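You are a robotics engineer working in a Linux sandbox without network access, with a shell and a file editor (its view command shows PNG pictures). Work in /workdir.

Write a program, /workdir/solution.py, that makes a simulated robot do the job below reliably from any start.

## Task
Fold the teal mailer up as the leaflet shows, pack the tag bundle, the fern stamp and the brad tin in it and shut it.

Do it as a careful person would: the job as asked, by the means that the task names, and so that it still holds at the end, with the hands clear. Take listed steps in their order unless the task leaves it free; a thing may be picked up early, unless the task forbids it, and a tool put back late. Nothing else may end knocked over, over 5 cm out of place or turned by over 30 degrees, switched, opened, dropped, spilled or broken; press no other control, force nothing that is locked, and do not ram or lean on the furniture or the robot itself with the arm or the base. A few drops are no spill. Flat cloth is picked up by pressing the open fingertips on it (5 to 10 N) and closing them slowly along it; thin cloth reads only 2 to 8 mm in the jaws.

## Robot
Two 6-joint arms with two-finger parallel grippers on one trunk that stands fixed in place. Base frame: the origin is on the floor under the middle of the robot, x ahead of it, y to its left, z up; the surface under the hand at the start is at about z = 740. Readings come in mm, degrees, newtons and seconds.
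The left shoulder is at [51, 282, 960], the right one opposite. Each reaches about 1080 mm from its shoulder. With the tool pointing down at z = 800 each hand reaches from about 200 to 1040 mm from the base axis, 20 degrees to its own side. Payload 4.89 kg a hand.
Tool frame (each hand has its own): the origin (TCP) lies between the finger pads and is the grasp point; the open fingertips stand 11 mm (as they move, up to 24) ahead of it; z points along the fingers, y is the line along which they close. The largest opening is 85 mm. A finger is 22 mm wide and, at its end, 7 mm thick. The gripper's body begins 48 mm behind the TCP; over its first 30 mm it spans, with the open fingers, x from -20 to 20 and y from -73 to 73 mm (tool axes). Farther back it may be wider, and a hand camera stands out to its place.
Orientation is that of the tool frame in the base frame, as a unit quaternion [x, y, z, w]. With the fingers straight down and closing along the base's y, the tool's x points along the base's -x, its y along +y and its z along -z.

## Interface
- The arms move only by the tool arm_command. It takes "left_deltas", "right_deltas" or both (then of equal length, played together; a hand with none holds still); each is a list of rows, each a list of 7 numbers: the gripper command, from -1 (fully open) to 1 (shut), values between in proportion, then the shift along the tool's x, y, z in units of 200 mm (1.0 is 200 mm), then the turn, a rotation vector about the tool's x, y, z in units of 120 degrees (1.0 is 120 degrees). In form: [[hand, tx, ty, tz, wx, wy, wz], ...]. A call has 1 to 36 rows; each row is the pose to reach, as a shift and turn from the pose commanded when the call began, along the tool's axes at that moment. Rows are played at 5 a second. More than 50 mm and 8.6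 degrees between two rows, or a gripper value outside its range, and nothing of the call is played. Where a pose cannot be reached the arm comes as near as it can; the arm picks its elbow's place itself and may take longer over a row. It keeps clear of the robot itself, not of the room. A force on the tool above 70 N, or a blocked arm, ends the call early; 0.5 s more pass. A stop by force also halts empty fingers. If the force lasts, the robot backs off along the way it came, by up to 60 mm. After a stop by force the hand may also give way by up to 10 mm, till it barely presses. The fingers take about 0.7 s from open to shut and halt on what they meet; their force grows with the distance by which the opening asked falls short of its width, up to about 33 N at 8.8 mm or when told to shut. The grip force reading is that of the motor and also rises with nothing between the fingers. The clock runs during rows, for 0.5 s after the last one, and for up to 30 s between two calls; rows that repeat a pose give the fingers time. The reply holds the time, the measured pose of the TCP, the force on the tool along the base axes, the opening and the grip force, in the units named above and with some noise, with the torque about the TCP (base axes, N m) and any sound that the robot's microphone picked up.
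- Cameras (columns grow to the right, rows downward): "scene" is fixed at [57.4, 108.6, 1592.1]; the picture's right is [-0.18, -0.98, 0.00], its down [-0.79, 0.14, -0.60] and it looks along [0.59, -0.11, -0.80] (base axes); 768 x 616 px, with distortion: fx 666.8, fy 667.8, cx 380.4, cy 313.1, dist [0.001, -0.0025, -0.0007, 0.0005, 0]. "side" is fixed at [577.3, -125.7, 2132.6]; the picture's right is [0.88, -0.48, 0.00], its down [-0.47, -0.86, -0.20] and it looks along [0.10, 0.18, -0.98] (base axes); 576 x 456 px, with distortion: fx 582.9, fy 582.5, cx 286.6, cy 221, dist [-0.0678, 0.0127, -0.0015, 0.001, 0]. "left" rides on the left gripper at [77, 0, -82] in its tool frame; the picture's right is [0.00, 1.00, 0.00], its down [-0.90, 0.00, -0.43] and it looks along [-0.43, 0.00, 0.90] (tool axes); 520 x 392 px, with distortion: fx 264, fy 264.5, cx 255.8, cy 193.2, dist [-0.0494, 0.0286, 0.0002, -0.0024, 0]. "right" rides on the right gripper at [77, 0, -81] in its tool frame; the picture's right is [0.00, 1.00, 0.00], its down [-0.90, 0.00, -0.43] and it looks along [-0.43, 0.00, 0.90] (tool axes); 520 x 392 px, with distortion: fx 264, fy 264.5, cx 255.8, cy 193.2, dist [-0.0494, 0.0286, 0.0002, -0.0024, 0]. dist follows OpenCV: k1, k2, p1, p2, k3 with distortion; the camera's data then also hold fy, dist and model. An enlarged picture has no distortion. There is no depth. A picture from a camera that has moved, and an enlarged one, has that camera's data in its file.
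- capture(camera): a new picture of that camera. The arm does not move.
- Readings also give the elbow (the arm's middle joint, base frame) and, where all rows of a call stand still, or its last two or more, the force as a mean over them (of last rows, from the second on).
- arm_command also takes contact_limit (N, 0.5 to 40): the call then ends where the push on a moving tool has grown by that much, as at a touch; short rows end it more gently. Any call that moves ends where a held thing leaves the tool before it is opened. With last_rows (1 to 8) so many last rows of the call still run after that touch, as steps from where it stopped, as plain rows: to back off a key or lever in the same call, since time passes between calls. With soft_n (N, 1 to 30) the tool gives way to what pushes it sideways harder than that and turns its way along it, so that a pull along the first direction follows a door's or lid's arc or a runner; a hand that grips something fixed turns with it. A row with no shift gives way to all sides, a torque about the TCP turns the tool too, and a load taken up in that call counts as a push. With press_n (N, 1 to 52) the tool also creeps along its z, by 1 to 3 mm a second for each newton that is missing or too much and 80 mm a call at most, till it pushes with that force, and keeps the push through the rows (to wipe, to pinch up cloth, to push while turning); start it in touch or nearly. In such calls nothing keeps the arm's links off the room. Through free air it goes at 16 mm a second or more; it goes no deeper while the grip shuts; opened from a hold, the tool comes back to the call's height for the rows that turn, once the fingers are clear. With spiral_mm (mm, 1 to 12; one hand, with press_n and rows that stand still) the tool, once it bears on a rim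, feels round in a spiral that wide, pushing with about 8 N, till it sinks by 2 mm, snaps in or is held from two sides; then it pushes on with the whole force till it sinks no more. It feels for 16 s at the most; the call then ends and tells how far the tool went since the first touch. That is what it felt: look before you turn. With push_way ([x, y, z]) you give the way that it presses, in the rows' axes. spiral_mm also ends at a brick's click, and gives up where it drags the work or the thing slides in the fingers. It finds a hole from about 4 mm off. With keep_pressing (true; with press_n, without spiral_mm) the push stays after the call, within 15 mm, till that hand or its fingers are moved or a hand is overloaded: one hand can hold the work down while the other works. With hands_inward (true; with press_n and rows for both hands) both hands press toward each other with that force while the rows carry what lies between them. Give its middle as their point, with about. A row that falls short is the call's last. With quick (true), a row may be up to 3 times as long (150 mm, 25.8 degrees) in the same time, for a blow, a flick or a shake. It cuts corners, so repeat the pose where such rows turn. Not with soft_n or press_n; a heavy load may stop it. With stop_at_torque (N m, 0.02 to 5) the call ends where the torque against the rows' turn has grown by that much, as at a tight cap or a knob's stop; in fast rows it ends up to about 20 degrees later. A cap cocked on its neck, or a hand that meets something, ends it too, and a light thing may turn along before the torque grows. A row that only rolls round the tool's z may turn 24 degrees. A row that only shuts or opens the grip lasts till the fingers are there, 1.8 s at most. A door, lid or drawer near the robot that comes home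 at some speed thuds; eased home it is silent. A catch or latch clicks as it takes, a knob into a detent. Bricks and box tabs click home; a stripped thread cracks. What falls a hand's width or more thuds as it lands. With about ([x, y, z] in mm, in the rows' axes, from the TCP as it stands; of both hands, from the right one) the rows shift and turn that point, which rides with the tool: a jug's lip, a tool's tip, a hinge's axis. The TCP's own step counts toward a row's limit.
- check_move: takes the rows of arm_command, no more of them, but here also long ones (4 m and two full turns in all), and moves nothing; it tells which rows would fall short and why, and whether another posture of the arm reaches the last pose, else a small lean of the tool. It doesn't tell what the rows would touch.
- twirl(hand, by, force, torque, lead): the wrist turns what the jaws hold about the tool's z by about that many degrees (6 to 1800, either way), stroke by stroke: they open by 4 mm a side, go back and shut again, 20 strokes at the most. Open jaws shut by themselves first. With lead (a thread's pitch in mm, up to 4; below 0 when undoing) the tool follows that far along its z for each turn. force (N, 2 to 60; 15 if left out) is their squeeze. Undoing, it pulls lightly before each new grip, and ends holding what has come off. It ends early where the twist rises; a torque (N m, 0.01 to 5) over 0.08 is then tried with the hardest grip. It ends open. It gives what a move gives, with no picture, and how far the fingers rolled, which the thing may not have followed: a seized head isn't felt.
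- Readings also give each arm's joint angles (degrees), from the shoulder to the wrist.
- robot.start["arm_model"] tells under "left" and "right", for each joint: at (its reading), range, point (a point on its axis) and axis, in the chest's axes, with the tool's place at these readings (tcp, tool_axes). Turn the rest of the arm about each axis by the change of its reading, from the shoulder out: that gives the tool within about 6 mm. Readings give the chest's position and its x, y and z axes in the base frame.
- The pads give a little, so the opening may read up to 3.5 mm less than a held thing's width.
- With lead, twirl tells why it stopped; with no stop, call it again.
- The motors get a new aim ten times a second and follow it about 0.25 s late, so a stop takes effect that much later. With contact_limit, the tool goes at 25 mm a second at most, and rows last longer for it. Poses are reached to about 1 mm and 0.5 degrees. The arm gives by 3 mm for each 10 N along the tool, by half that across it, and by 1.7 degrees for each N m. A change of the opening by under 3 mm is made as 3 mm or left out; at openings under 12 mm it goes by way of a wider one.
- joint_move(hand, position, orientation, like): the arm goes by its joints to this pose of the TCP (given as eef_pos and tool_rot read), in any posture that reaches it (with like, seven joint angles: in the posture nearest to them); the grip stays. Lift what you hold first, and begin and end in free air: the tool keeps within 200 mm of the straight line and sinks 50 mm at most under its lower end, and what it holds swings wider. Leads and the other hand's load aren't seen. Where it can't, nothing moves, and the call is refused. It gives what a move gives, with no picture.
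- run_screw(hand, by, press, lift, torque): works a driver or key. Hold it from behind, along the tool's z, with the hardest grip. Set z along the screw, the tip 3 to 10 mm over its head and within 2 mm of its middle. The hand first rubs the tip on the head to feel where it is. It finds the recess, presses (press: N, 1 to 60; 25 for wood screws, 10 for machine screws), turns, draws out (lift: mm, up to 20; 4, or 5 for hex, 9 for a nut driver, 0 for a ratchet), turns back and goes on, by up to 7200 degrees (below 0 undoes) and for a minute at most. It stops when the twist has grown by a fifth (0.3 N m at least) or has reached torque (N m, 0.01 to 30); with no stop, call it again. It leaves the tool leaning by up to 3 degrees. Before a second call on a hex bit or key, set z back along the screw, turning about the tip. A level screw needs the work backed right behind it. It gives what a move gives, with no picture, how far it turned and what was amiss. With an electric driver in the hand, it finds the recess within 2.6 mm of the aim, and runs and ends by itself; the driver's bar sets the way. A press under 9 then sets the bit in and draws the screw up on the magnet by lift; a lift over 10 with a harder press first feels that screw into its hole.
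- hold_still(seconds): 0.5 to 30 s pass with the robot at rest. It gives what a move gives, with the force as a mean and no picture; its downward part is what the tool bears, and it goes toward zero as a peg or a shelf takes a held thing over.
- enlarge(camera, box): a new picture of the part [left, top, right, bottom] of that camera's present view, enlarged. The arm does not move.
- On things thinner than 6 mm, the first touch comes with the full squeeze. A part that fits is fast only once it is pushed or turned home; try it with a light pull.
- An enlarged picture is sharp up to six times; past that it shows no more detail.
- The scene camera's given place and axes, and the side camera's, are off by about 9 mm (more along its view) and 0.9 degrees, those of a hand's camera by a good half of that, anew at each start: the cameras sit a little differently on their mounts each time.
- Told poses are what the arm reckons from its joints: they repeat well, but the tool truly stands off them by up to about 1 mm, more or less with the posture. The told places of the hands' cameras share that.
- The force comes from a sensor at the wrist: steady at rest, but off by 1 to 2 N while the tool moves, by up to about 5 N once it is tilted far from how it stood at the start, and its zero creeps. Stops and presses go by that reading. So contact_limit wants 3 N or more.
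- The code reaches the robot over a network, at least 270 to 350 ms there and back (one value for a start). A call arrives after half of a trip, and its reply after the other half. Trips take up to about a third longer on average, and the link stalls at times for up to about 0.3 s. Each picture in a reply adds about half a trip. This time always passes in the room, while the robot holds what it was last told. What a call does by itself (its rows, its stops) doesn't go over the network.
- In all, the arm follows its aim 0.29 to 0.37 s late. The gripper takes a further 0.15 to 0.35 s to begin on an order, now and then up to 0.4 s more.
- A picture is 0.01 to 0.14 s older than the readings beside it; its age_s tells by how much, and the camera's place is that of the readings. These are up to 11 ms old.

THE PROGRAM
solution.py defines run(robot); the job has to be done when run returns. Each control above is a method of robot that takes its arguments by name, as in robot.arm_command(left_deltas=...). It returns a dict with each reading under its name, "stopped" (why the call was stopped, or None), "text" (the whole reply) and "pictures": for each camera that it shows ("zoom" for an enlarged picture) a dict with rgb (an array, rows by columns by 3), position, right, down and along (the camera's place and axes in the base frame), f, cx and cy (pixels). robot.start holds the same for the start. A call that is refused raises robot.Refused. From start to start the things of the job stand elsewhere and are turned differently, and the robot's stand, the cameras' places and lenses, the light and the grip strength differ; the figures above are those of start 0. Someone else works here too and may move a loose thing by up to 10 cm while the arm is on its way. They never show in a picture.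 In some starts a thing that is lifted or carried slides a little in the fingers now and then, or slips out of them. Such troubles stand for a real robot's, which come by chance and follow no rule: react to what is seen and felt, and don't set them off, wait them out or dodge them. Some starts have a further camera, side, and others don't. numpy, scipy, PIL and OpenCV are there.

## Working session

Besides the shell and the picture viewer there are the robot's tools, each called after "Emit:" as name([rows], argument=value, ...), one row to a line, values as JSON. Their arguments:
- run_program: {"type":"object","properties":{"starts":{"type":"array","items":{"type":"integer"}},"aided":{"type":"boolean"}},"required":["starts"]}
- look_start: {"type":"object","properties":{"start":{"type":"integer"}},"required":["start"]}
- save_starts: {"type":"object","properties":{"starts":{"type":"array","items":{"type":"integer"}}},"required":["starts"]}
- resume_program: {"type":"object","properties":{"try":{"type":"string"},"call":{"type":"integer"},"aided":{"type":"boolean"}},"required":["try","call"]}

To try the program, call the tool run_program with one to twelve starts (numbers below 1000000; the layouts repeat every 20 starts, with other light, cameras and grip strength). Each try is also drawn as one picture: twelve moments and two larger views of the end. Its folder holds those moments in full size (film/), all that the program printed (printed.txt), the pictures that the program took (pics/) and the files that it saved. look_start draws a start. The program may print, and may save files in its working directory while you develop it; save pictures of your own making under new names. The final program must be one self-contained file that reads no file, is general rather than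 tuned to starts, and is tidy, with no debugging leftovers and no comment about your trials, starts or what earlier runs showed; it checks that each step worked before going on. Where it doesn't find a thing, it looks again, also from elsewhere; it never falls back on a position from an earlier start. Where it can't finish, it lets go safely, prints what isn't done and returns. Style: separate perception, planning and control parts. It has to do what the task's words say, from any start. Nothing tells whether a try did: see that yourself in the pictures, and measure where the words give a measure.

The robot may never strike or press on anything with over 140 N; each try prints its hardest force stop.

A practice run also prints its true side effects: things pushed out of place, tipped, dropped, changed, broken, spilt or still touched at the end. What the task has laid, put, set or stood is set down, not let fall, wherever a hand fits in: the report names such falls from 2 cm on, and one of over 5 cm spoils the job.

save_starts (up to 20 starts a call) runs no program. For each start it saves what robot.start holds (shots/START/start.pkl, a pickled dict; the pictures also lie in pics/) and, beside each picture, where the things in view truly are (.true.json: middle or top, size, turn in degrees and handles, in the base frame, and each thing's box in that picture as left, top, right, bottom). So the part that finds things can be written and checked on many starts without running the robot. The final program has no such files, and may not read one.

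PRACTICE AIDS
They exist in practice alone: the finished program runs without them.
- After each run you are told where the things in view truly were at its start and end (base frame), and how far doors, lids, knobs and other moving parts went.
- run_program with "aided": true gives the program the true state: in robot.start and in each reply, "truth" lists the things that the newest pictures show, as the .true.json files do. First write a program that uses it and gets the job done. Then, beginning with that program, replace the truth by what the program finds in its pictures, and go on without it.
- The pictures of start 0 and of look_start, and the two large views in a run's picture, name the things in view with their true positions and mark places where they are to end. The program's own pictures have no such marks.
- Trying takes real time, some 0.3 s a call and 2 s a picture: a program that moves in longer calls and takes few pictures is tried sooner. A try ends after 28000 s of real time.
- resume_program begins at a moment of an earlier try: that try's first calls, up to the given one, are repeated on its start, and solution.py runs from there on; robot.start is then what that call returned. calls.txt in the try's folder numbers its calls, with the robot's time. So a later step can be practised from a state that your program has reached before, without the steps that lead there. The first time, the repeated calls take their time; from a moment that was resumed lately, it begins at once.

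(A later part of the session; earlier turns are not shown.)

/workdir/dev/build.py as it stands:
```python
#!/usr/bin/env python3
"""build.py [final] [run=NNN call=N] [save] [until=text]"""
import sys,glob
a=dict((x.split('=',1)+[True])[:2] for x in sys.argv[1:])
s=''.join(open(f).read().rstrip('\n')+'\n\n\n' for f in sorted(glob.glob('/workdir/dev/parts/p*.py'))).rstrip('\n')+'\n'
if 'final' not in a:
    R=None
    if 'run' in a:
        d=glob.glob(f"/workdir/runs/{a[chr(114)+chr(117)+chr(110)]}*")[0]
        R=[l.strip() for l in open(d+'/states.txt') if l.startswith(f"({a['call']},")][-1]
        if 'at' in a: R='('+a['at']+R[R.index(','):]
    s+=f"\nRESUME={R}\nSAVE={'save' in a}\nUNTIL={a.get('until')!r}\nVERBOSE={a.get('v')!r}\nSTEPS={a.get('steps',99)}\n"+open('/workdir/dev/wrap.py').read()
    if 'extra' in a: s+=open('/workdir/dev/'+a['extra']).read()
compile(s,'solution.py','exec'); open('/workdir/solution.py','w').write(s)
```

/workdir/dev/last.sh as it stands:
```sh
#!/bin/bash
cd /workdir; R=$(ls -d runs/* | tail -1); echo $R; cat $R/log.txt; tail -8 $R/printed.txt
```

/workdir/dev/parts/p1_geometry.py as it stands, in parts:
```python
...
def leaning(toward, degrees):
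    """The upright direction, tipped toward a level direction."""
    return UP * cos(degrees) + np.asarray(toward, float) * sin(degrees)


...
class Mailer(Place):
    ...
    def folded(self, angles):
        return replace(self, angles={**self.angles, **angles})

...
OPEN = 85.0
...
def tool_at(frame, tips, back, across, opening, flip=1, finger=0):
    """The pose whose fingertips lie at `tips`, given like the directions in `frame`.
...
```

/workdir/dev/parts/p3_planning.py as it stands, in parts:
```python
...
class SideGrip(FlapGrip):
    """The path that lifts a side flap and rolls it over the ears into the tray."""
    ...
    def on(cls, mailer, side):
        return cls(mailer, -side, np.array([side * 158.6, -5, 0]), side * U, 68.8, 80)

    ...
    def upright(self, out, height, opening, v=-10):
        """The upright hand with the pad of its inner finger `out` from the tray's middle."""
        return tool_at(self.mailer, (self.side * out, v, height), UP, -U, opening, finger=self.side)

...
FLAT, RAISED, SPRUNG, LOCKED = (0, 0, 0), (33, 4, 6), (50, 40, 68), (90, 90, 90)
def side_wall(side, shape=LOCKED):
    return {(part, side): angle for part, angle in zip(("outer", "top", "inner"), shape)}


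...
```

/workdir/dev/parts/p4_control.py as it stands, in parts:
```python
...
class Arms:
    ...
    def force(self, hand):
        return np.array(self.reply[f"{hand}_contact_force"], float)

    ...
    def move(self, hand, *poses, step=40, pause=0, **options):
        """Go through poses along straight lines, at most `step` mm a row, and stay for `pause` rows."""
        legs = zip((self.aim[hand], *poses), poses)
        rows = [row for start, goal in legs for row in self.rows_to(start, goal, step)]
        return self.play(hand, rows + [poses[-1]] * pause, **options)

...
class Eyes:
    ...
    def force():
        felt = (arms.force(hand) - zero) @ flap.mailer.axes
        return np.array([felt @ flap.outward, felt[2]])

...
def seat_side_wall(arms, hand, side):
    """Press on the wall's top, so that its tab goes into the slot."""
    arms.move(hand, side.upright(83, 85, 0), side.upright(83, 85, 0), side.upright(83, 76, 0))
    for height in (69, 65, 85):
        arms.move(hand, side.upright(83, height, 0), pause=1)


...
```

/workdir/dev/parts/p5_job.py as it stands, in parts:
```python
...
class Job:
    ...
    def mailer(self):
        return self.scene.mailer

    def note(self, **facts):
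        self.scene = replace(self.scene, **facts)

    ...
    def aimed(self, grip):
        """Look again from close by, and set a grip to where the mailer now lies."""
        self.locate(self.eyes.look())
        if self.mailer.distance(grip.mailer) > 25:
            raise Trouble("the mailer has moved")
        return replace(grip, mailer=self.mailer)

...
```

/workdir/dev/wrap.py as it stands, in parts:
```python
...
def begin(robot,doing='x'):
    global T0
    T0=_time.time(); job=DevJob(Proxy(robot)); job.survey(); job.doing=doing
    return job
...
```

```bash
cd /workdir; sed -i 's|{a\[chr(114)+chr(117)+chr(110)\]}|{a['"'"'run'"'"']}|' dev/build.py; grep -n glob dev/build.py | tail -1; cut -c1-200 runs/053_start28/log.txt | sed -n '/oL=33/,$p'
```

```text
9:        d=glob.glob(f"/workdir/runs/{a['run']}*")[0]
   aim moved=0.5 ov=0.90 #383 t=1004 err [-0.3  1.3] 0.2 F=90/90 B=87/87 feL=87/86 beL=92/89 oL=33/35 tL=4/1 iL=6/6 feR=87/90 beR=89/89 oR=90/90 tR=90/87 iR=90/94
      .384 l [-268.4  -10.9   71.8] o85.2 F[-0.8  0.6  0. ] oF[-0.5 -2.4  2.4] box[ 0.1 -1.1]-0.2 oL=31.1
      .385 l [-209.8  -10.5   92.4] o86.4 F[-2.5  0.3  1.5] oF[ 1.7 -2.   1. ] box[ 0.9 -1. ]-0.2 oL=23.0 tL=15.8 iL=47.6
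      .386 l [-174.8  -10.   107.4] o85.2 F[-1.1 -0.  -0.8] oF[ 0.  -2.1  0.9] box[ 0.3 -1.3]-0.2 oL=61.6 tL=6.2 iL=28.0
      .387 l [-134.9  -10.2  107.1] o85.2 F[-0.3  1.   0. ] oF[ 0.4 -2.3  0.8] box[ 0.4 -1.4]-0.2 feL=88.7 oL=81.0 iL=29.6
      .388 l [-112.5  -10.    99.3] o85.2 F[-1.1 -0.2 -0.5] oF[ 0.9 -1.9  0.5] box[ 0.6 -0.8]-0.2 feL=90.0 oL=90.4 tL=9.6 iL=35.2
      .389 l [-100.1  -10.1   84.8] o86.0 F[-0.5 -0.   2. ] oF[ 0.9 -2.9  0.6] box[ 0.7 -1.1]-0.2 tL=18.5 iL=54.5
      .390 l [-92.4 -10.5  71.3] o86.0 F[-1.5 -0.7  1.2] oF[ 0.4 -2.2  0.7] box[ 0.5 -1.2]-0.2 tL=22.0 iL=73.3
      .391 l [-88.3  -9.9  57.2] o85.2 F[-0.3  0.5  0.7] oF[ 0.2 -2.3  0.6] box[ 0.3 -1.3]-0.2 tL=19.0 iL=95.6
      .392 l [-70.8 -10.2  53.3] o50.3 F[-0.4  0.4  0.5] oF[-0.4 -0.9  0.7] box[ 0.3 -1.3]-0.2 feL=89.1 oL=85.1 tL=16.9 iL=104.0
      .393 l [-70.8 -10.2  44. ] o46.8 F[-0.8  0.2  1.3] oF[-0.5 -1.6  1.3] box[ 0.3 -1.3]-0.2 iL=113.2
      .394 l [-74.4 -10.1  29.7] o38.1 F[0.  0.4 0.8] oF[-1.7 -1.7  0.8] box[ 0.1 -1.1]-0.2 oL=89.0 iL=129.4
      .395 l [-77.8 -10.1  16.7] o31.6 F[ 1.9 -0.1  2.4] oF[-2.4 -2.1  0.7] box[-0.2 -1.2]-0.2 feL=90.1 oL=90.4 tL=23.2 iL=135.3
      .396 l [-79.1 -10.   15.5] o27.2 F[ 3.3 -0.1 -0.2] oF[-3.5 -1.6  0.9] box[-0.9 -1.2]-0.2 tL=28.2 iL=133.4
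      .397 l [-84.4 -10.4  14.5] o9.2 F[-1.9  0.6 -0.6] oF[ 1.6 -1.7  1.2] box[ 0.8 -1.2]-0.2 tL=57.6 iL=121.9
      .398 l [-85.7 -10.1  15.7] o30.4 F[ 0.4 -0.3 -0.9] oF[-1.2 -1.7  0.5] box[ 0.3 -1.3]-0.2 tL=46.0
      .399 l [-85.6 -10.2  84.6] o29.9 F[-0.6  0.1 -0.2] oF[ 0.1 -1.3  0.6] box[ 0.5 -1.2]-0.2 feL=86.6 oL=55.6 tL=27.3 iL=80.2
      .400 l [-84.   -9.9  75.8] o0.0 F[-1.  -0.7  0.5] oF[-0.1 -1.8  1.5] box[ 0.3 -1.3]-0.2 oL=50.1 tL=28.7 iL=86.2
      .401 l [-83.3  -9.7  70.4] o0.0 F[-0.4 -0.7  5.3] oF[ 0.1 -1.8  0.8] box[ 0.3 -1.3]-0.2 tL=30.1 iL=90.0
      .402 l [-83.1  -9.6  69.9] o0.0 F[-3.2 -2.  14.5] oF[ 0.2 -0.8  0.7] box[ 0.3 -1.3]-0.2 beL=90.8
      .403 l [-83.8 -10.3  84.1] o0.0 F[-0.3 -0.1 -0.1] oF[ 0.  -1.5  0.8] box[ 0.3 -1.3]-0.2 tL=28.0 iL=79.1
      .404 l [-70.5 -79.8  84.2] o0.0 F[-0.4  0.  -0.6] oF[ 0.2 -1.6  1. ] box[ 0.3 -1.3]-0.2 oL=48.7 iL=76.3
      .405 l [-70.6 -79.7  48.9] o0.0 F[0.1 0.  0.2] oF[-0.3 -2.3  0.8] box[ 0.3 -1.3]-0.2 
      .406 l [-71.1 -61.4  49.3] o0.0 F[-1.2 -2.5  0.3] oF[1.  0.5 1. ] box[0.4 0.3]-0.9 
      .407 l [-70.3 -80.2  49. ] o0.0 F[-0.9  1.4 -0.6] oF[ 0.2 -1.8  1. ] box[ 0.3 -0.8]-0.2 
      .408 l [-70.5 -80.4  84.4] o0.0 F[-0.5  0.2 -0.6] oF[ 0.5 -1.5  1. ] box[ 0.5 -0.7]-0.2 
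      .409 l [-84.  -11.4  75. ] o0.0 F[-2.  -3.7  0.4] oF[0.6 2.4 1.1] box[ 4.2 16.9]-11.6 feL=85.5 oL=38.0 iL=87.0
      .410 l [-84.5 -11.3  69.6] o0.0 F[-2.8 -5.2  3.8] oF[1.2 3.1 0.7] box[ 4.5 17.7]-11.6 oL=35.9 tL=29.4 iL=90.6
      .411 l [-84.5 -11.6  68.4] o0.0 F[-5.  -6.1 11. ] oF[1.1 2.9 0.4] box[ 4.7 17.6]-11.6 iR=93.9
      .412 l [-84.1 -10.5  83.5] o0.0 F[-1.7 -4.1 -0.8] oF[0.7 2.1 1.6] box[ 4.3 17.4]-11.6 oL=41.3 tL=27.5 iL=78.9
trouble with 'roll the left side wall in': the side wall's tab did not click home
      .413 l [-82.8 -10.1 174.1] o0.0 F[-0.7 -0.3 -0.6] oF[-0.2 -1.6  1. ] box[2.3 9.4]-2.8 iL=60.1
      .414 r [ 85.9 -20.2  22.1] o28.4 F[-0.4 -1.8  0.4] oF[-0.9 -0.2 -0.4] box[2.5 9.2]-2.8 
      .415 r [ 85.9 -20.3 112.3] o28.4 F[ 0.  -1.9  0. ] oF[-0.8 -0.4 -0.3] box[2.5 9.2]-2.8 tL=20.0
      .416 l [-147.1  -11.1  312.6] o85.2 F[-0.8  0.9  0.4] oF[-0.4 -2.1  0.7] box[2.5 9.2]-2.8 feL=86.5
      .417 l [-166.4  -20.   347.5] o85.2 F[-0.9  1.4  0.2] oF[-0.5 -2.1  0.5] box[2.5 9.2]-2.8 
      .418 r [101.8 -20.3 348.1] o85.2 F[ 2.  -2.2  1. ] oF[-0.6  1.4  0. ] box[2.5 9.2]-2.8 
  inspect ov=0.88 #422 t=1078 err [-2.  -8.4] 3.1 F=90/90 B=87/88 feL=87/86 beL=92/91 oL=51/41 tL=28/20 iL=63/60 feR=87/89 beR=89/89 oR=90/90 tR=90/86 iR=90/93
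ENDED Lost('until')
```

```bash
cd /workdir; for f in $(grep -l 'heard: click' runs/04*/log.txt); do n=$(grep -B9 -A2 'heard: click' $f | grep -c '^      \.'); [ $n -gt 3 ] && echo $f $n; done; f=$(for f in $(grep -l 'heard: click' runs/04*/log.txt); do n=$(grep -B9 -A2 'heard: click' $f | grep -c '^      \.'); [ $n -gt 3 ] && echo $f; done | tail -1); grep -B16 -A3 'heard: click' $f | cut -c1-180 | head -44
```

```text
runs/049_start13/log.txt 11
      .274 r [209.1  -9.9  93. ] o86.1 F[ 2.2 -1.4  3.3] oF[-0.3  0.9 18.7] box[ 2.  -0.3]0.6 oR=23.7 tR=39.1 iR=24.2
      .275 r [174.7  -9.9 108.1] o85.3 F[ 1.5 -1.   0.8] oF[-0.4  0.8 18.7] box[ 2.  -0.3]0.6 oR=61.3 tR=22.8 iR=11.9
      .276 r [135.  -10.  107.6] o85.3 F[ 1.3 -0.5  0.5] oF[-0.2  0.8 19. ] box[ 2.  -0.3]0.6 oR=79.8 tR=25.2 iR=12.8
      .277 r [111.4 -10.1 100. ] o85.3 F[ 1.5 -0.2  2.1] oF[ 0.2  0.8 19.1] box[ 2.  -0.3]0.4 feR=89.8 oR=90.3 tR=29.4 iR=14.7
      .278 r [99.4 -9.7 85.6] o85.6 F[ 1.9 -0.2  3.3] oF[ 0.4  0.8 19.4] box[ 2.  -0.3]0.4 tR=47.1 iR=21.5
      .279 r [91.6 -9.9 73.2] o85.6 F[ 1.9 -0.3  2.8] oF[ 0.4  0.7 19.2] box[ 2.  -0.3]0.4 tR=64.9
      .280 r [ 87.2 -10.5  58.3] o85.6 F[ 0.8 -0.2  2.8] oF[ 0.6  0.6 19.1] box[ 2.  -0.3]0.4 tR=86.2 iR=19.0
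      .281 r [ 69.7 -10.   54.7] o50.5 F[0.9 0.5 2.2] oF[-0.1  0.4 19.8] box[ 2.  -0.3]0.4 tR=92.3
      .282 r [ 70.  -10.5  45.3] o46.4 F[ 0.4 -0.1  3.8] oF[-0.   0.4 19.3] box[ 2.  -0.3]0.4 tR=98.5 iR=23.5
      .283 r [ 73.8 -10.3  30.5] o36.5 F[ 0.6 -0.5  2.9] oF[ 0.4  0.4 18.7] box[ 2.  -0.3]0.4 iR=45.0
      .284 r [ 77.4 -10.4  16.1] o31.6 F[-0.8 -0.1  2.2] oF[ 0.4  0.7 19.1] box[ 2.  -0.3]0.4 iR=59.0
      .285 r [ 79.1 -10.4  16.8] o28.4 F[-0.7 -0.6  1.3] oF[ 0.4  0.3 18.5] box[ 2.  -0.3]0.4 B=88.5 oR=88.9 tR=90.1 iR=70.8
      .286 r [ 86.4 -11.1  16.9] o9.2 F[ 5.4 -2.1  2.4] oF[-1.5  1.3 19.6] box[ 1.3 -0.7]0.1 F=88.6 feL=88.7 beL=90.7 oR=90.3 tR=70.1 iR=110.0
      .287 r [ 85.  -10.2  15.9] o30.0 F[ 0.3 -0.5  1.1] oF[-1.6  1.1 19.6] box[ 1.3 -0.7]0.1 tR=78.2 iR=101.0
      .288 r [85.  -9.8 84.7] o30.0 F[ 0.6 -0.5  0.7] oF[-1.3  1.6 18.9] box[ 1.3 -0.7]0.1 
      .289 r [ 83.1 -10.2  75.8] o0.0 F[ 0.  -0.6  1.7] oF[-1.5  0.9 19.6] box[ 1.3 -0.7]0.1 iR=100.1
   #290 heard: click
      .290 r [82.9 -9.9 70.5] o0.0 F[-0.   0.6  4.8] oF[-0.6  1.1 18.6] box[ 1.3 -0.7]0.1 tR=82.5 iR=96.8
      .291 r [ 82.6 -10.   69.5] o0.0 F[ 0.1 -2.2 11.1] oF[ 0.2  0.5 18.9] box[ 1.3 -0.7]0.1 tR=89.1 iR=90.3
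      .292 r [ 83.  -10.1  85.3] o0.0 F[-0.1 -0.6  0.6] oF[-0.6  0.5 19. ] box[ 1.3 -0.7]0.1 B=89.5
```

```bash
cd /workdir; cat > dev/x3.py <<'E'
def run(robot):
    job=begin(robot,'side'); arms=job.arms; hand='left'
    job.note(mailer=job.mailer.folded(side_wall(-1,RAISED)))
    side=SideGrip.on(job.mailer,-1); side=job.aimed(side)
    arms.move(hand, side.upright(225, 72, OPEN))
    for waypoint in side.ROLL:
        arms.move(hand, side.upright(*waypoint), step=8, pause=1)
    arms.move(hand, side.upright(82, 24, 0), step=8, pause=3)
    for h in (20,16,12,9,6,3,0):
        arms.move(hand, side.upright(82, h, 0), pause=1)
        if arms.force(hand)[2]>50: break
    arms.move(hand, side.upright(82, 16, 0), pause=1)
    arms.move(hand, side.upright(70, 16, 30), pause=2)
E
python3 dev/build.py run=052_start28 call=352 at=379 v=side extra=x3.py; sed -n 375,386p runs/052_start28/calls.txt | cut -c1-100
```

```text
375 998.5 s arm_command
376 1000.6 s arm_command
377 1005.5 s arm_command
378 1008.2 s arm_command
379 1010.7 s arm_command
380 1011.0 s capture
381 1011.5 s capture
382 1012.0 s capture
383 1012.5 s capture
384 1014.0 s arm_command
385 1016.8 s arm_command
386 1018.9 s arm_command
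```

Emit:
resume_program(try="052_start28", call=379, aided=true)

```text
start 28: the program ran to its end; ended at 1050 s after 27 calls; force stops 0; side effects: swap box right side is still touched; swap box right inner is still touched; swap box left inner is still touched; picture: runs/054_start28/film.png
truly, at the start (base frame, mm): teal mailer middle [588.0, 190.0, 741.0], turned -33.0 degrees; tag bundle middle [902.0, -198.0, 748.0], turned -150.0 degrees; teal mailer inside top [591.0, 193.0, 743.0], turned -33.0 degrees; fern stamp middle [893.0, 62.0, 748.0], turned -24.0 degrees; brad tin middle [736.0, -53.0, 748.0], turned 82.0 degrees; teal mailer lid middle [681.0, 331.0, 741.0], turned to -0.0 degrees (shut 90.0, open 0.0); teal mailer back wall middle [635.0, 261.0, 741.0], turned to -0.0 degrees (shut 90.0, open 0.0); teal mailer left lid wing middle [596.0, 386.0, 741.0], turned to 0.0 degrees (shut 90.0, open 0.0); teal mailer left back ear middle [544.0, 319.0, 741.0], turned to 0.0 degrees (shut 90.0, open 0.0); teal mailer tuck flap middle [724.0, 397.0, 741.0], turned to -0.0 degrees (shut 90.0, open 0.0); teal mailer right lid wing middle [766.0, 274.0, 741.0], turned to 0.0 degrees (shut 90.0, open 0.0); teal mailer left outer wall middle [486.0, 257.0, 741.0], turned to -0.0 degrees (shut 90.0, open 0.0); teal mailer right back ear middle [724.0, 200.0, 741.0], turned to 0.0 degrees (shut 90.0, open 0.0); teal mailer left wall top middle [456.0, 277.0, 741.0], turned to -0.0 degrees (shut 90.0, open 0.0); teal mailer left inner wall middle [426.0, 296.0, 741.0], turned to -0.0 degrees (shut 90.0, open 0.0); teal mailer right outer wall middle [690.0, 123.0, 741.0], turned to -0.0 degrees (shut 90.0, open 0.0)
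truly, at the end (base frame, mm): teal mailer middle [598.0, 144.0, 741.0], turned -54.0 degrees; tag bundle middle [902.0, -198.0, 748.0], turned -150.0 degrees; teal mailer inside top [602.0, 147.0, 743.0], turned -54.0 degrees; fern stamp middle [893.0, 62.0, 748.0], turned -24.0 degrees; brad tin middle [736.0, -53.0, 748.0], turned 82.0 degrees; teal mailer left outer wall middle [546.0, 216.0, 775.0], turned to 89.6 degrees (shut 90.0, open 0.0); teal mailer left inner wall middle [553.0, 206.0, 781.0], turned to 115.6 degrees (shut 90.0, open 0.0); teal mailer right front ear middle [626.0, 59.0, 774.0], turned to 89.5 degrees (shut 90.0, open 0.0); teal mailer left front ear middle [525.0, 196.0, 774.0], turned to 89.5 degrees (shut 90.0, open 0.0); teal mailer right inner wall middle [647.0, 78.0, 776.0], turned to 93.7 degrees (shut 90.0, open 0.0); teal mailer right outer wall middle [651.0, 73.0, 775.0], turned to 89.6 degrees (shut 90.0, open 0.0); teal mailer right wall top middle [649.0, 76.0, 809.0], turned to 86.8 degrees (shut 90.0, open 0.0); teal mailer left wall top middle [547.0, 214.0, 811.0], turned to 51.6 degrees (shut 90.0, open 0.0); teal mailer left back ear middle [572.0, 231.0, 775.0], turned to 89.6 degrees (shut 90.0, open 0.0); teal mailer front wall middle [557.0, 114.0, 775.0], turned to 89.9 degrees (shut 90.0, open 0.0); teal mailer left lid wing middle [584.0, 260.0, 858.0], turned to 0.1 degrees (shut 90.0, open 0.0)
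truly, parts that move: teal mailer lid turns from 90 (shut) to 0 (open) degrees: -0 at the start, -0 to -0 on the way, -0 at the end; teal mailer back wall turns from 90 (shut) to 0 (open) degrees: -0 at the start, -0 to 87.3 on the way, 87.3 at the end; teal mailer left lid wing turns from 90 (shut) to 0 (open) degrees: 0 at the start, 0 to 0.1 on the way, 0.1 at the end; teal mailer left back ear turns from 90 (shut) to 0 (open) degrees: 0 at the start, 0 to 90.1 on the way, 89.6 at the end; teal mailer tuck flap turns from 90 (shut) to 0 (open) degrees: -0 at the start, -0 to -0 on the way, -0 at the end; teal mailer right lid wing turns from 90 (shut) to 0 (open) degrees: 0 at the start, 0 to 0.1 on the way, 0.1 at the end; teal mailer left outer wall turns from 90 (shut) to 0 (open) degrees: -0 at the start, -0 to 90.4 on the way, 89.6 at the end; teal mailer right back ear turns from 90 (shut) to 0 (open) degrees: 0 at the start, 0 to 89.7 on the way, 89.5 at the end
```

```bash
cd /workdir; dev/last.sh | cut -c1-170 | tail -18
```

```text
      .389 l [-99.4 -10.5  85.8] o85.7 F[-1.7  1.   1.7] oF[ 0.6 -1.6  0.8] box[ 0.6 -1.1]-0.3 tL=19.8 iL=52.1
      .390 l [-91.5 -10.4  73.3] o86.0 F[-1.4  0.1  1.3] oF[ 0.9 -2.5  0.9] box[ 0.6 -1.1]-0.1 tL=29.3 iL=62.1
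      .391 l [-87.2 -11.3  58.6] o85.2 F[-1.   1.2  1.8] oF[ 0.8 -2.3  0.3] box[ 0.6 -1.1]-0.1 tL=30.6 iL=81.3
      .392 l [-69.5 -10.2  54.8] o50.3 F[-1.1 -0.2  1. ] oF[-0.  -1.9  1.2] box[ 0.6 -1.1]-0.1 oL=86.5 tL=27.4 iL=91.1
      .393 l [-69.3 -10.6  44.9] o46.4 F[-0.5  0.5  1.4] oF[-0.1 -2.2  0.8] box[ 0.6 -1.1]-0.1 iL=101.5
      .394 l [-73.3 -10.6  30.5] o38.8 F[0.9 0.3 0.2] oF[-0.6 -2.5  1.6] box[ 0.5 -1.2]-0.1 oL=88.0 iL=118.7
      .395 l [-76.6 -10.8  16.7] o30.8 F[0.7 0.5 1. ] oF[-0.7 -1.5  0.9] box[ 0.6 -1.1]-0.1 oL=90.1 tL=25.8 iL=132.3
      .396 l [-78.2 -10.7  16.4] o26.9 F[ 2.9  0.  -0.7] oF[-2.9 -1.6  1. ] box[-0.6 -1.1]-0.1 tL=28.0
      .397 l [-83.3 -10.7  22.2] o9.2 F[-2.9  0.9 -4.4] oF[ 2.9 -2.9  3.8] box[ 0.9 -0.7]0.4 tL=57.4 iL=122.1
      .398 l [-83.  -10.9  19.3] o9.2 F[-3.2  0.5 -2.4] oF[ 2.6 -2.3  1.9] box[ 1.5 -1.2]-0.1 tL=58.9 iL=120.7
      .399 l [-82.4 -10.5  17.2] o9.2 F[-4.5 -0.   2.2] oF[ 3.8 -1.8  1.3] box[ 1.8 -1.2]-0.1 
      .400 l [-82.3 -10.4  17.1] o9.2 F[-8.  -2.6 13.1] oF[ 4.5 -1.8  0.9] box[ 2.1 -1.1]-0.3 tL=59.9 iL=119.7
      .401 l [-82.2 -10.4  17. ] o9.2 F[-7.8 -1.5 20.4] oF[ 3.9 -1.6  0.9] box[ 2.2 -1.2]-0.3 
      .402 l [-82.1 -10.4  16.7] o9.2 F[-9.3 -2.8 27.2] oF[ 4.6 -1.9  0.3] box[ 2.2 -1.2]-0.3 tL=61.0 iL=118.6
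      .403 l [-82.3 -10.5  14.2] o9.2 F[-9.1 -1.7 27.4] oF[ 4.1 -1.3  1.3] box[ 2.4 -1.1]-0.3 tL=62.1
      .404 l [-82.1  -9.8  10.8] o9.2 F[-9.4 -2.3 27.3] oF[ 4.4 -1.8  1. ] box[ 3.2 -1. ]-0.3 tL=63.3 iL=116.5
      .405 l [-82.8 -10.3  14.6] o9.2 F[-4.9  0.9 -3.2] oF[ 4.4 -3.1  3.3] box[ 2.1 -1.1]0.1 
      .406 l [-83.9 -10.3  16.7] o30.4 F[ 0.6 -0.1 -0.3] oF[-1.  -2.1  1. ] box[ 0.8 -1.2]-0.1 tL=51.6 iL=115.5
```

```bash
cd /workdir; cat > dev/x3.py <<'E'
def run(robot):
    job=begin(robot,'side'); arms=job.arms; hand='left'
    job.note(mailer=job.mailer.folded(side_wall(-1,RAISED)))
    side=SideGrip.on(job.mailer,-1); side=job.aimed(side)
    O=18
    arms.move(hand, side.upright(235, 110, O),pause=3)
    arms.move(hand, side.upright(225, 72, O))
    for w in ((167,92),(132,108),(92,108),(82,96),(79,84),(78,78),(77,74),(77,70),(76,66),(76,62),(76,56),(76,45),(76,30),(76,16)):
        arms.move(hand, side.upright(*w,O), step=8, pause=1)
    arms.move(hand, side.upright(83, 16, 0), step=8, pause=3)
    arms.move(hand, side.upright(70, 16, 30), pause=2)
    arms.move(hand, side.upright(70, 85, 30))
    seat_side_wall(arms,hand,side)
E
python3 dev/build.py run=052_start28 call=352 at=379 v=side extra=x3.py
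```

```text
(no output)
```

Emit:
resume_program(try="052_start28", call=379, aided=true)

```text
start 28: the program ran to its end; ended at 1049 s after 27 calls; force stops 0; side effects: swap box right side is still touched; swap box right inner is still touched; swap box left inner is still touched; picture: runs/055_start28/film.png
truly, at the start (base frame, mm): teal mailer middle [588.0, 190.0, 741.0], turned -33.0 degrees; tag bundle middle [902.0, -198.0, 748.0], turned -150.0 degrees; teal mailer inside top [591.0, 193.0, 743.0], turned -33.0 degrees; fern stamp middle [893.0, 62.0, 748.0], turned -24.0 degrees; brad tin middle [736.0, -53.0, 748.0], turned 82.0 degrees; teal mailer lid middle [681.0, 331.0, 741.0], turned to -0.0 degrees (shut 90.0, open 0.0); teal mailer back wall middle [635.0, 261.0, 741.0], turned to -0.0 degrees (shut 90.0, open 0.0); teal mailer left lid wing middle [596.0, 386.0, 741.0], turned to 0.0 degrees (shut 90.0, open 0.0); teal mailer left back ear middle [544.0, 319.0, 741.0], turned to 0.0 degrees (shut 90.0, open 0.0); teal mailer tuck flap middle [724.0, 397.0, 741.0], turned to -0.0 degrees (shut 90.0, open 0.0); teal mailer right lid wing middle [766.0, 274.0, 741.0], turned to 0.0 degrees (shut 90.0, open 0.0); teal mailer left outer wall middle [486.0, 257.0, 741.0], turned to -0.0 degrees (shut 90.0, open 0.0); teal mailer right back ear middle [724.0, 200.0, 741.0], turned to 0.0 degrees (shut 90.0, open 0.0); teal mailer left wall top middle [456.0, 277.0, 741.0], turned to -0.0 degrees (shut 90.0, open 0.0); teal mailer left inner wall middle [426.0, 296.0, 741.0], turned to -0.0 degrees (shut 90.0, open 0.0); teal mailer right outer wall middle [690.0, 123.0, 741.0], turned to -0.0 degrees (shut 90.0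, open 0.0)
truly, at the end (base frame, mm): teal mailer middle [599.0, 144.0, 742.0], turned -54.0 degrees; tag bundle middle [902.0, -198.0, 748.0], turned -150.0 degrees; teal mailer inside top [602.0, 147.0, 743.0], turned -54.0 degrees; fern stamp middle [893.0, 62.0, 748.0], turned -24.0 degrees; brad tin middle [736.0, -53.0, 748.0], turned 82.0 degrees; teal mailer right front ear middle [626.0, 59.0, 774.0], turned to 89.5 degrees (shut 90.0, open 0.0); teal mailer right inner wall middle [647.0, 78.0, 776.0], turned to 93.7 degrees (shut 90.0, open 0.0); teal mailer right outer wall middle [651.0, 73.0, 775.0], turned to 89.7 degrees (shut 90.0, open 0.0); teal mailer right wall top middle [649.0, 76.0, 809.0], turned to 86.7 degrees (shut 90.0, open 0.0); teal mailer left inner wall middle [536.0, 229.0, 811.0], turned to 79.6 degrees (shut 90.0, open 0.0); teal mailer left lid wing middle [584.0, 260.0, 858.0], turned to 0.1 degrees (shut 90.0, open 0.0); teal mailer left wall top middle [519.0, 253.0, 794.0], turned to 28.7 degrees (shut 90.0, open 0.0); teal mailer left front ear middle [524.0, 197.0, 774.0], turned to 85.8 degrees (shut 90.0, open 0.0); teal mailer left back ear middle [573.0, 230.0, 775.0], turned to 90.6 degrees (shut 90.0, open 0.0); teal mailer left outer wall middle [533.0, 234.0, 766.0], turned to 47.3 degrees (shut 90.0, open 0.0); teal mailer front wall middle [557.0, 114.0, 775.0], turned to 89.9 degrees (shut 90.0, open 0.0)
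truly, parts that move: teal mailer lid turns from 90 (shut) to 0 (open) degrees: -0 at the start, -0 to -0 on the way, -0 at the end; teal mailer back wall turns from 90 (shut) to 0 (open) degrees: -0 at the start, -0 to 87.1 on the way, 87.1 at the end; teal mailer left lid wing turns from 90 (shut) to 0 (open) degrees: 0 at the start, 0 to 0.1 on the way, 0.1 at the end; teal mailer left back ear turns from 90 (shut) to 0 (open) degrees: 0 at the start, 0 to 90.6 on the way, 90.6 at the end; teal mailer tuck flap turns from 90 (shut) to 0 (open) degrees: -0 at the start, -0 to -0 on the way, -0 at the end; teal mailer right lid wing turns from 90 (shut) to 0 (open) degrees: 0 at the start, 0 to 0.1 on the way, 0.1 at the end; teal mailer left outer wall turns from 90 (shut) to 0 (open) degrees: -0 at the start, -0 to 90.5 on the way, 47.3 at the end; teal mailer right back ear turns from 90 (shut) to 0 (open) degrees: 0 at the start, 0 to 89.5 on the way, 89.5 at the end
```

```bash
cd /workdir; dev/last.sh | cut -c1-170 | tail -26
```

```text
runs/055_start28
   aim moved=0.6 ov=0.90 #383 t=1011 err [-0.5  0.9] 0.1 F=90/90 B=87/87 feL=87/86 beL=92 oL=33 tL=4/1 iL=6/7 feR=87/90 beR=89/90 oR=90/90 tR=90/87 iR=90/94
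      .384 l [-243.6  -10.5  109.7] o18.0 F[ 0.5  0.3 -1. ] oF[ 0.3 -2.2  0.8] box[ 0.5 -0.9]-0.1 F=89.9 B=87.1 feL=85.5 tL=1.3 iL=6.8 feR=89.5 beR=89.5 oR=89.8 tR=86.8 i
      .385 l [-233.4  -10.8   71.6] o18.0 F[-0.   0.3 -1.2] oF[-1.2 -2.3  1.9] box[ 0.3 -1.1]-0.0 oL=31.1
      .386 l [-176.   -10.9   91.7] o17.7 F[-1.   0.5 -0.7] oF[ 0.1 -1.8  1.1] box[ 0.3 -1.1]0.2 oL=46.1 tL=5.8 iL=27.1
      .387 l [-140.8  -10.4  107.3] o17.7 F[-0.9  0.6 -0.3] oF[ 0.3 -2.   0.6] box[ 0.5 -1. ]-0.0 oL=63.5 iL=25.0
      .388 l [-100.7  -10.7  108.4] o17.7 F[-0.5  0.8 -0.6] oF[ 0.3 -1.2  1. ] box[ 0.6 -0.8]-0.3 feL=88.8 beL=89.2 oL=81.2 tL=7.0 iL=28.2
      .389 l [-91.2 -10.7  96.5] o17.7 F[-1.4  0.6  0.6] oF[ 0.5 -2.1  0.6] box[ 0.5 -1. ]-0.0 oL=88.2 tL=8.2 iL=30.9
      .390 l [-87.7 -10.4  86.1] o17.7 F[-0.8  0.6  4. ] oF[ 0.3 -2.3  1.1] box[ 0.5 -1. ]-0.0 feL=90.0 oL=90.4 tL=13.4 iL=40.5
      .391 l [-85.8 -10.4  81. ] o18.0 F[0.2 0.3 6.1] oF[ 0.2 -1.9  0.7] box[ 0.5 -1. ]-0.0 tL=17.7 iL=54.0
      .392 l [-84.9 -10.4  76.7] o18.0 F[-0.2 -0.2  5.4] oF[-0.2 -1.6  0.6] box[ 0.5 -1. ]-0.0 tL=19.4 iL=70.4
      .393 l [-84.9 -10.8  72.8] o18.0 F[-0.1  1.9  5.5] oF[-0.5 -3.   2.6] box[ 0.3 -1.1]-0.0 iL=88.4
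      .394 l [-84.  -10.5  68.1] o18.0 F[-0.3  0.1  3.8] oF[-0.6 -2.9  0.5] box[ 0.3 -1.1]-0.0 oL=88.6 iL=104.3
      .395 l [-84.4 -10.3  63.4] o18.4 F[-0.4 -0.4  2.7] oF[-0.3 -2.5  0.6] box[ 0.5 -1. ]-0.0 oL=86.3 tL=17.7 iL=115.2
      .396 l [-83.  -10.6  58.4] o18.4 F[1.7 0.3 4.7] oF[-1.2 -1.8  0.9] box[ 0.3 -1.1]-0.0 oL=88.0 tL=16.4 iL=125.2
      .397 l [-82.9 -10.7  47.8] o18.9 F[3.8 0.7 5. ] oF[-3.1 -1.9  0.8] box[-0.1 -0.8]-0.0 oL=90.4 tL=19.9 iL=136.6
      .398 l [-82.6 -10.1  32.2] o18.9 F[4.4 0.5 4.3] oF[-4.2 -2.2  2. ] box[-0.7 -1.1]-0.0 tL=34.8 iL=130.8
      .399 l [-83.  -11.   17.5] o18.9 F[3.2 0.8 1.9] oF[-4.4 -2.9  2.6] box[-0.5 -1.3]0.4 tL=42.5 iL=127.7
      .400 l [-83.9 -10.2  16.1] o9.2 F[-3.8  0.4  2.1] oF[ 2.4 -2.4  0.8] box[ 1.5 -1. ]-0.0 tL=57.4 iL=122.1
      .401 l [-84.4 -11.   16. ] o30.4 F[0.8 0.4 0.1] oF[-1.7 -2.3  0.8] box[ 0.2 -1. ]0.4 tL=46.3 iL=120.7
      .402 l [-85.1 -10.7  85.8] o29.9 F[-0.9  0.7 -0.4] oF[-0.  -1.7  0.4] box[ 0.6 -1.1]0.2 feL=86.7 oL=56.4 tL=27.4 iL=78.5
      .403 l [-83.2 -10.8  76.3] o0.0 F[-0.1  0.4 -0.3] oF[-0.1 -1.4  1. ] box[ 0.5 -1. ]0.4 feL=85.8 oL=47.3 tL=29.5 iL=86.4
      .404 l [-83.  -11.   70.7] o0.0 F[-1.2 -0.6  4.4] oF[ 0.3 -1.2  1. ] box[ 0.3 -1.1]-0.0 tL=30.6 iL=90.1
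      .405 l [-82.7 -10.9  70.3] o0.0 F[-2.5 -1.6 12.2] oF[ 0.2 -1.4  0.9] box[ 0.3 -1.1]-0.0 beL=90.2
      .406 l [-83.  -10.8  84.9] o0.0 F[-0.9  0.3 -0.6] oF[ 0.2 -1.6  0.9] box[ 0.5 -1. ]-0.0 tL=28.7 iL=79.6
```

```bash
cd /workdir; cat > dev/x3.py <<'E'
def lean(side,out,height,opening,ln,v=-10):
    return tool_at(side.mailer,(side.side*out,v,height),leaning(side.outward,ln),-U,opening,finger=side.side)
def run(robot):
    job=begin(robot,'side'); arms=job.arms; hand='left'
    job.note(mailer=job.mailer.folded(side_wall(-1,RAISED)))
    side=SideGrip.on(job.mailer,-1); side=job.aimed(side)
    arms.move(hand, lean(side,235, 110, 50,30),pause=1)
    for w in ((218,66,50,30),(187,83,50,30),(168.5,99,50,30),(147,108,50,30),(116.5,95.5,50,30),(96,82,50,30),(86,82,50,25),(76,80,50,15),(66,77,50,5),(54,70,50,0),(45,54,50,0),(47,44,46,0),(55,30,38,0),(62,16,31,0),(66,16,26,0),(74,16,17,0),(78,16,12,0)):
        arms.move(hand, lean(side,*w), step=8, pause=1)
    arms.move(hand, side.upright(83, 16, 0), step=8, pause=3)
    arms.move(hand, side.upright(70, 16, 30), pause=2)
    arms.move(hand, side.upright(70, 85, 30))
    seat_side_wall(arms,hand,side)
E
python3 dev/build.py run=052_start28 call=352 at=379 v=side extra=x3.py
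```

```text
(no output)
```

Emit:
resume_program(try="052_start28", call=379, aided=true)

```text
start 28: the program ran to its end; ended at 1057 s after 30 calls; force stops 0; side effects: swap box right side is still touched; swap box right inner is still touched; picture: runs/056_start28/film.png
truly, at the start (base frame, mm): teal mailer middle [588.0, 190.0, 741.0], turned -33.0 degrees; tag bundle middle [902.0, -198.0, 748.0], turned -150.0 degrees; teal mailer inside top [591.0, 193.0, 743.0], turned -33.0 degrees; fern stamp middle [893.0, 62.0, 748.0], turned -24.0 degrees; brad tin middle [736.0, -53.0, 748.0], turned 82.0 degrees; teal mailer lid middle [681.0, 331.0, 741.0], turned to -0.0 degrees (shut 90.0, open 0.0); teal mailer back wall middle [635.0, 261.0, 741.0], turned to -0.0 degrees (shut 90.0, open 0.0); teal mailer left lid wing middle [596.0, 386.0, 741.0], turned to 0.0 degrees (shut 90.0, open 0.0); teal mailer left back ear middle [544.0, 319.0, 741.0], turned to 0.0 degrees (shut 90.0, open 0.0); teal mailer tuck flap middle [724.0, 397.0, 741.0], turned to -0.0 degrees (shut 90.0, open 0.0); teal mailer right lid wing middle [766.0, 274.0, 741.0], turned to 0.0 degrees (shut 90.0, open 0.0); teal mailer left outer wall middle [486.0, 257.0, 741.0], turned to -0.0 degrees (shut 90.0, open 0.0); teal mailer right back ear middle [724.0, 200.0, 741.0], turned to 0.0 degrees (shut 90.0, open 0.0); teal mailer left wall top middle [456.0, 277.0, 741.0], turned to -0.0 degrees (shut 90.0, open 0.0); teal mailer left inner wall middle [426.0, 296.0, 741.0], turned to -0.0 degrees (shut 90.0, open 0.0); teal mailer right outer wall middle [690.0, 123.0, 741.0], turned to -0.0 degrees (shut 90.0, open 0.0)
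truly, at the end (base frame, mm): teal mailer middle [599.0, 144.0, 742.0], turned -54.0 degrees; tag bundle middle [902.0, -198.0, 748.0], turned -150.0 degrees; teal mailer inside top [602.0, 147.0, 743.0], turned -54.0 degrees; fern stamp middle [893.0, 62.0, 748.0], turned -24.0 degrees; brad tin middle [736.0, -53.0, 748.0], turned 82.0 degrees; teal mailer right front ear middle [626.0, 59.0, 774.0], turned to 89.5 degrees (shut 90.0, open 0.0); teal mailer right inner wall middle [647.0, 78.0, 776.0], turned to 93.7 degrees (shut 90.0, open 0.0); teal mailer right outer wall middle [651.0, 73.0, 775.0], turned to 89.8 degrees (shut 90.0, open 0.0); teal mailer right wall top middle [649.0, 76.0, 809.0], turned to 86.7 degrees (shut 90.0, open 0.0); teal mailer left wall top middle [548.0, 213.0, 808.0], turned to 91.2 degrees (shut 90.0, open 0.0); teal mailer left lid wing middle [581.0, 258.0, 858.0], turned to 0.1 degrees (shut 90.0, open 0.0); teal mailer left inner wall middle [550.0, 210.0, 776.0], turned to 88.2 degrees (shut 90.0, open 0.0); teal mailer left outer wall middle [546.0, 215.0, 775.0], turned to 89.6 degrees (shut 90.0, open 0.0); teal mailer left front ear middle [525.0, 196.0, 774.0], turned to 89.4 degrees (shut 90.0, open 0.0); teal mailer left back ear middle [572.0, 230.0, 774.0], turned to 89.4 degrees (shut 90.0, open 0.0); teal mailer front wall middle [557.0, 114.0, 775.0], turned to 89.9 degrees (shut 90.0, open 0.0)
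truly, parts that move: teal mailer lid turns from 90 (shut) to 0 (open) degrees: -0 at the start, -0 to -0 on the way, -0 at the end; teal mailer back wall turns from 90 (shut) to 0 (open) degrees: -0 at the start, -0 to 87.2 on the way, 87.2 at the end; teal mailer left lid wing turns from 90 (shut) to 0 (open) degrees: 0 at the start, 0 to 0.1 on the way, 0.1 at the end; teal mailer left back ear turns from 90 (shut) to 0 (open) degrees: 0 at the start, 0 to 90.1 on the way, 89.4 at the end; teal mailer tuck flap turns from 90 (shut) to 0 (open) degrees: -0 at the start, -0 to -0 on the way, -0 at the end; teal mailer right lid wing turns from 90 (shut) to 0 (open) degrees: 0 at the start, 0 to 0.1 on the way, 0.1 at the end; teal mailer left outer wall turns from 90 (shut) to 0 (open) degrees: -0 at the start, -0 to 90.4 on the way, 89.6 at the end; teal mailer right back ear turns from 90 (shut) to 0 (open) degrees: 0 at the start, 0 to 89.5 on the way, 89.5 at the end
```

```bash
cd /workdir; dev/last.sh | cut -c1-170 | tail -28
```

```text
      .384 l [-256.5  -10.1   97.2] o50.3 F[-1.2  1.2  0.4] oF[-0.  -2.1  0.8] box[ 0.5 -0.8]-0.0 F=89.9 B=87.1 feL=85.5 tL=1.3 iL=6.8 feR=89.5 beR=89.5 oR=89.7 tR=86.8 i
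      .385 l [-240.   -10.4   53.2] o50.3 F[-1.1  1.3  0.8] oF[-0.2 -2.7  1.3] box[ 0.5 -0.9]-0.0 oL=31.0
      .386 l [-208.3  -10.6   70. ] o50.3 F[-1.8  0.7  0.3] oF[ 0.1 -2.2  0.6] box[ 0.5 -0.9]-0.0 oL=43.3
      .387 l [-190.4  -10.8   86.7] o50.0 F[-1.3  0.9 -0.2] oF[-0.  -2.2  0.8] box[ 0.5 -0.9]-0.0 oL=52.3 tL=2.8 iL=8.0
      .388 l [-168.2  -10.5   95.3] o50.0 F[-1.2  2.   0.5] oF[ 0.3 -1.7  0.7] box[ 0.5 -0.9]-0.0 oL=61.2 tL=4.0 iL=9.3
      .389 l [-138.1  -10.    82.5] o50.0 F[-1.2  1.7 -0.1] oF[ 0.7 -2.3  1.1] box[ 0.5 -0.9]-0.0 feL=88.2 beL=89.2 oL=74.4
      .390 l [-117.5  -10.7   69.7] o50.0 F[-1.6  1.2  1.1] oF[ 0.8 -2.3  1.1] box[ 0.7 -1.1]-0.0 feL=89.2 oL=87.1
      .391 l [-109.1  -10.4   71.8] o50.3 F[-3.8  1.6  0.9] oF[ 2.3 -1.8  0.4] box[ 1.1 -0.6]-0.2 oL=90.4 tL=9.6 iL=13.0
      .392 l [-100.5  -10.1   75. ] o51.7 F[-3.9  1.   1.3] oF[ 2.3 -1.8  0.8] box[ 1.1 -0.6]-0.2 tL=20.7 iL=19.8
      .393 l [-91.6 -10.8  75.9] o52.4 F[-2.7  0.2  1.5] oF[ 2.4 -2.1  1. ] box[ 1.1 -0.8]-0.2 tL=34.6
      .394 l [-78.8 -11.3  71.5] o53.2 F[-1.2  1.   2.7] oF[ 0.9 -1.9  2.6] box[ 0.7 -1.1]-0.0 tL=55.2
      .395 l [-69.7 -10.6  55.2] o52.9 F[-0.6  0.9  1.9] oF[ 1.1 -2.4  1.9] box[ 0.5 -0.9]-0.0 tL=90.5 iL=17.4
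      .396 l [-69.5 -10.4  45.2] o46.4 F[ 0.3 -0.5  1.8] oF[-0.  -2.2  3.4] box[ 0.5 -0.9]-0.0 tL=99.1 iL=24.2
      .397 l [-73.5 -10.6  30.7] o38.8 F[0.4 0.7 0.9] oF[-1.2 -2.8  1.4] box[-0.1 -0.7]-0.0 iL=44.9
      .398 l [-77.3 -10.8  16.3] o31.3 F[0.4 0.1 0.2] oF[-1.4 -1.9  0.7] box[ 0.4 -1.1]-0.0 iL=61.1
      .399 l [-77.7 -10.8  16.3] o26.9 F[ 2.7 -0.  -0.4] oF[-2.7 -2.   0.8] box[-0.5 -0.9]-0.0 oL=89.2 tL=97.9 iL=63.6
      .400 l [-81.  -10.4  17.2] o19.2 F[ 2.5 -0.5  2. ] oF[-3.4 -0.7  1.3] box[-0.5 -0.7]-0.3 tL=78.8 iL=90.7
   #401 STOP stopped in row 2 (left hand): the held thing left the tool; the commanded pose is now the measured one
      .401 l [-83.7 -10.6  16.3] o11.2 F[-0.5  0.6  0. ] oF[-0.3 -2.   0.8] box[ 0.5 -0.7]-0.3 tL=69.7 iL=108.8
      .402 l [-84.1  -9.8  16.5] o11.2 F[-0.1  0.5  0.5] oF[-0.6 -2.   0.7] box[ 0.2 -0.7]-0.3 
      .403 l [-83.6  -9.7  15.4] o9.2 F[-3.2  0.   1. ] oF[ 2.2 -2.5  1.2] box[ 1.2 -0.7]-0.3 iL=109.9
      .404 l [-84.9  -9.7  16.3] o30.4 F[-0.6  0.4 -0.4] oF[-0.9 -1.8  0.8] box[ 0.4 -0.8]-0.1 tL=77.1 iL=102.1
      .405 l [-85.1 -10.3  85.5] o30.4 F[-0.1  0.5 -0.5] oF[-0.1 -1.7  0.8] box[ 0.4 -0.8]-0.1 
      .406 l [-82.3  -9.9  75.7] o0.0 F[-1.   0.3  0.1] oF[-0.4 -2.1  1.2] box[ 0.4 -0.8]-0.1 tL=78.1 iL=101.1
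   #407 heard: click
      .407 l [-82.4  -9.8  70.8] o0.0 F[-1.1 -0.5  4.5] oF[-0.6 -1.7  1. ] box[ 0.4 -0.8]-0.1 tL=84.1 iL=95.2
      .408 l [-82.2 -10.   69.8] o0.0 F[-0.4 -1.1 11.8] oF[-0.1 -1.   1. ] box[ 0.4 -0.8]-0.3 tL=91.2 iL=88.2
      .409 l [-82.9  -9.7  84.5] o0.0 F[ 0.1 -0.2 -1. ] oF[-0.2 -2.3  0.9] box[ 0.4 -0.8]-0.1 
```

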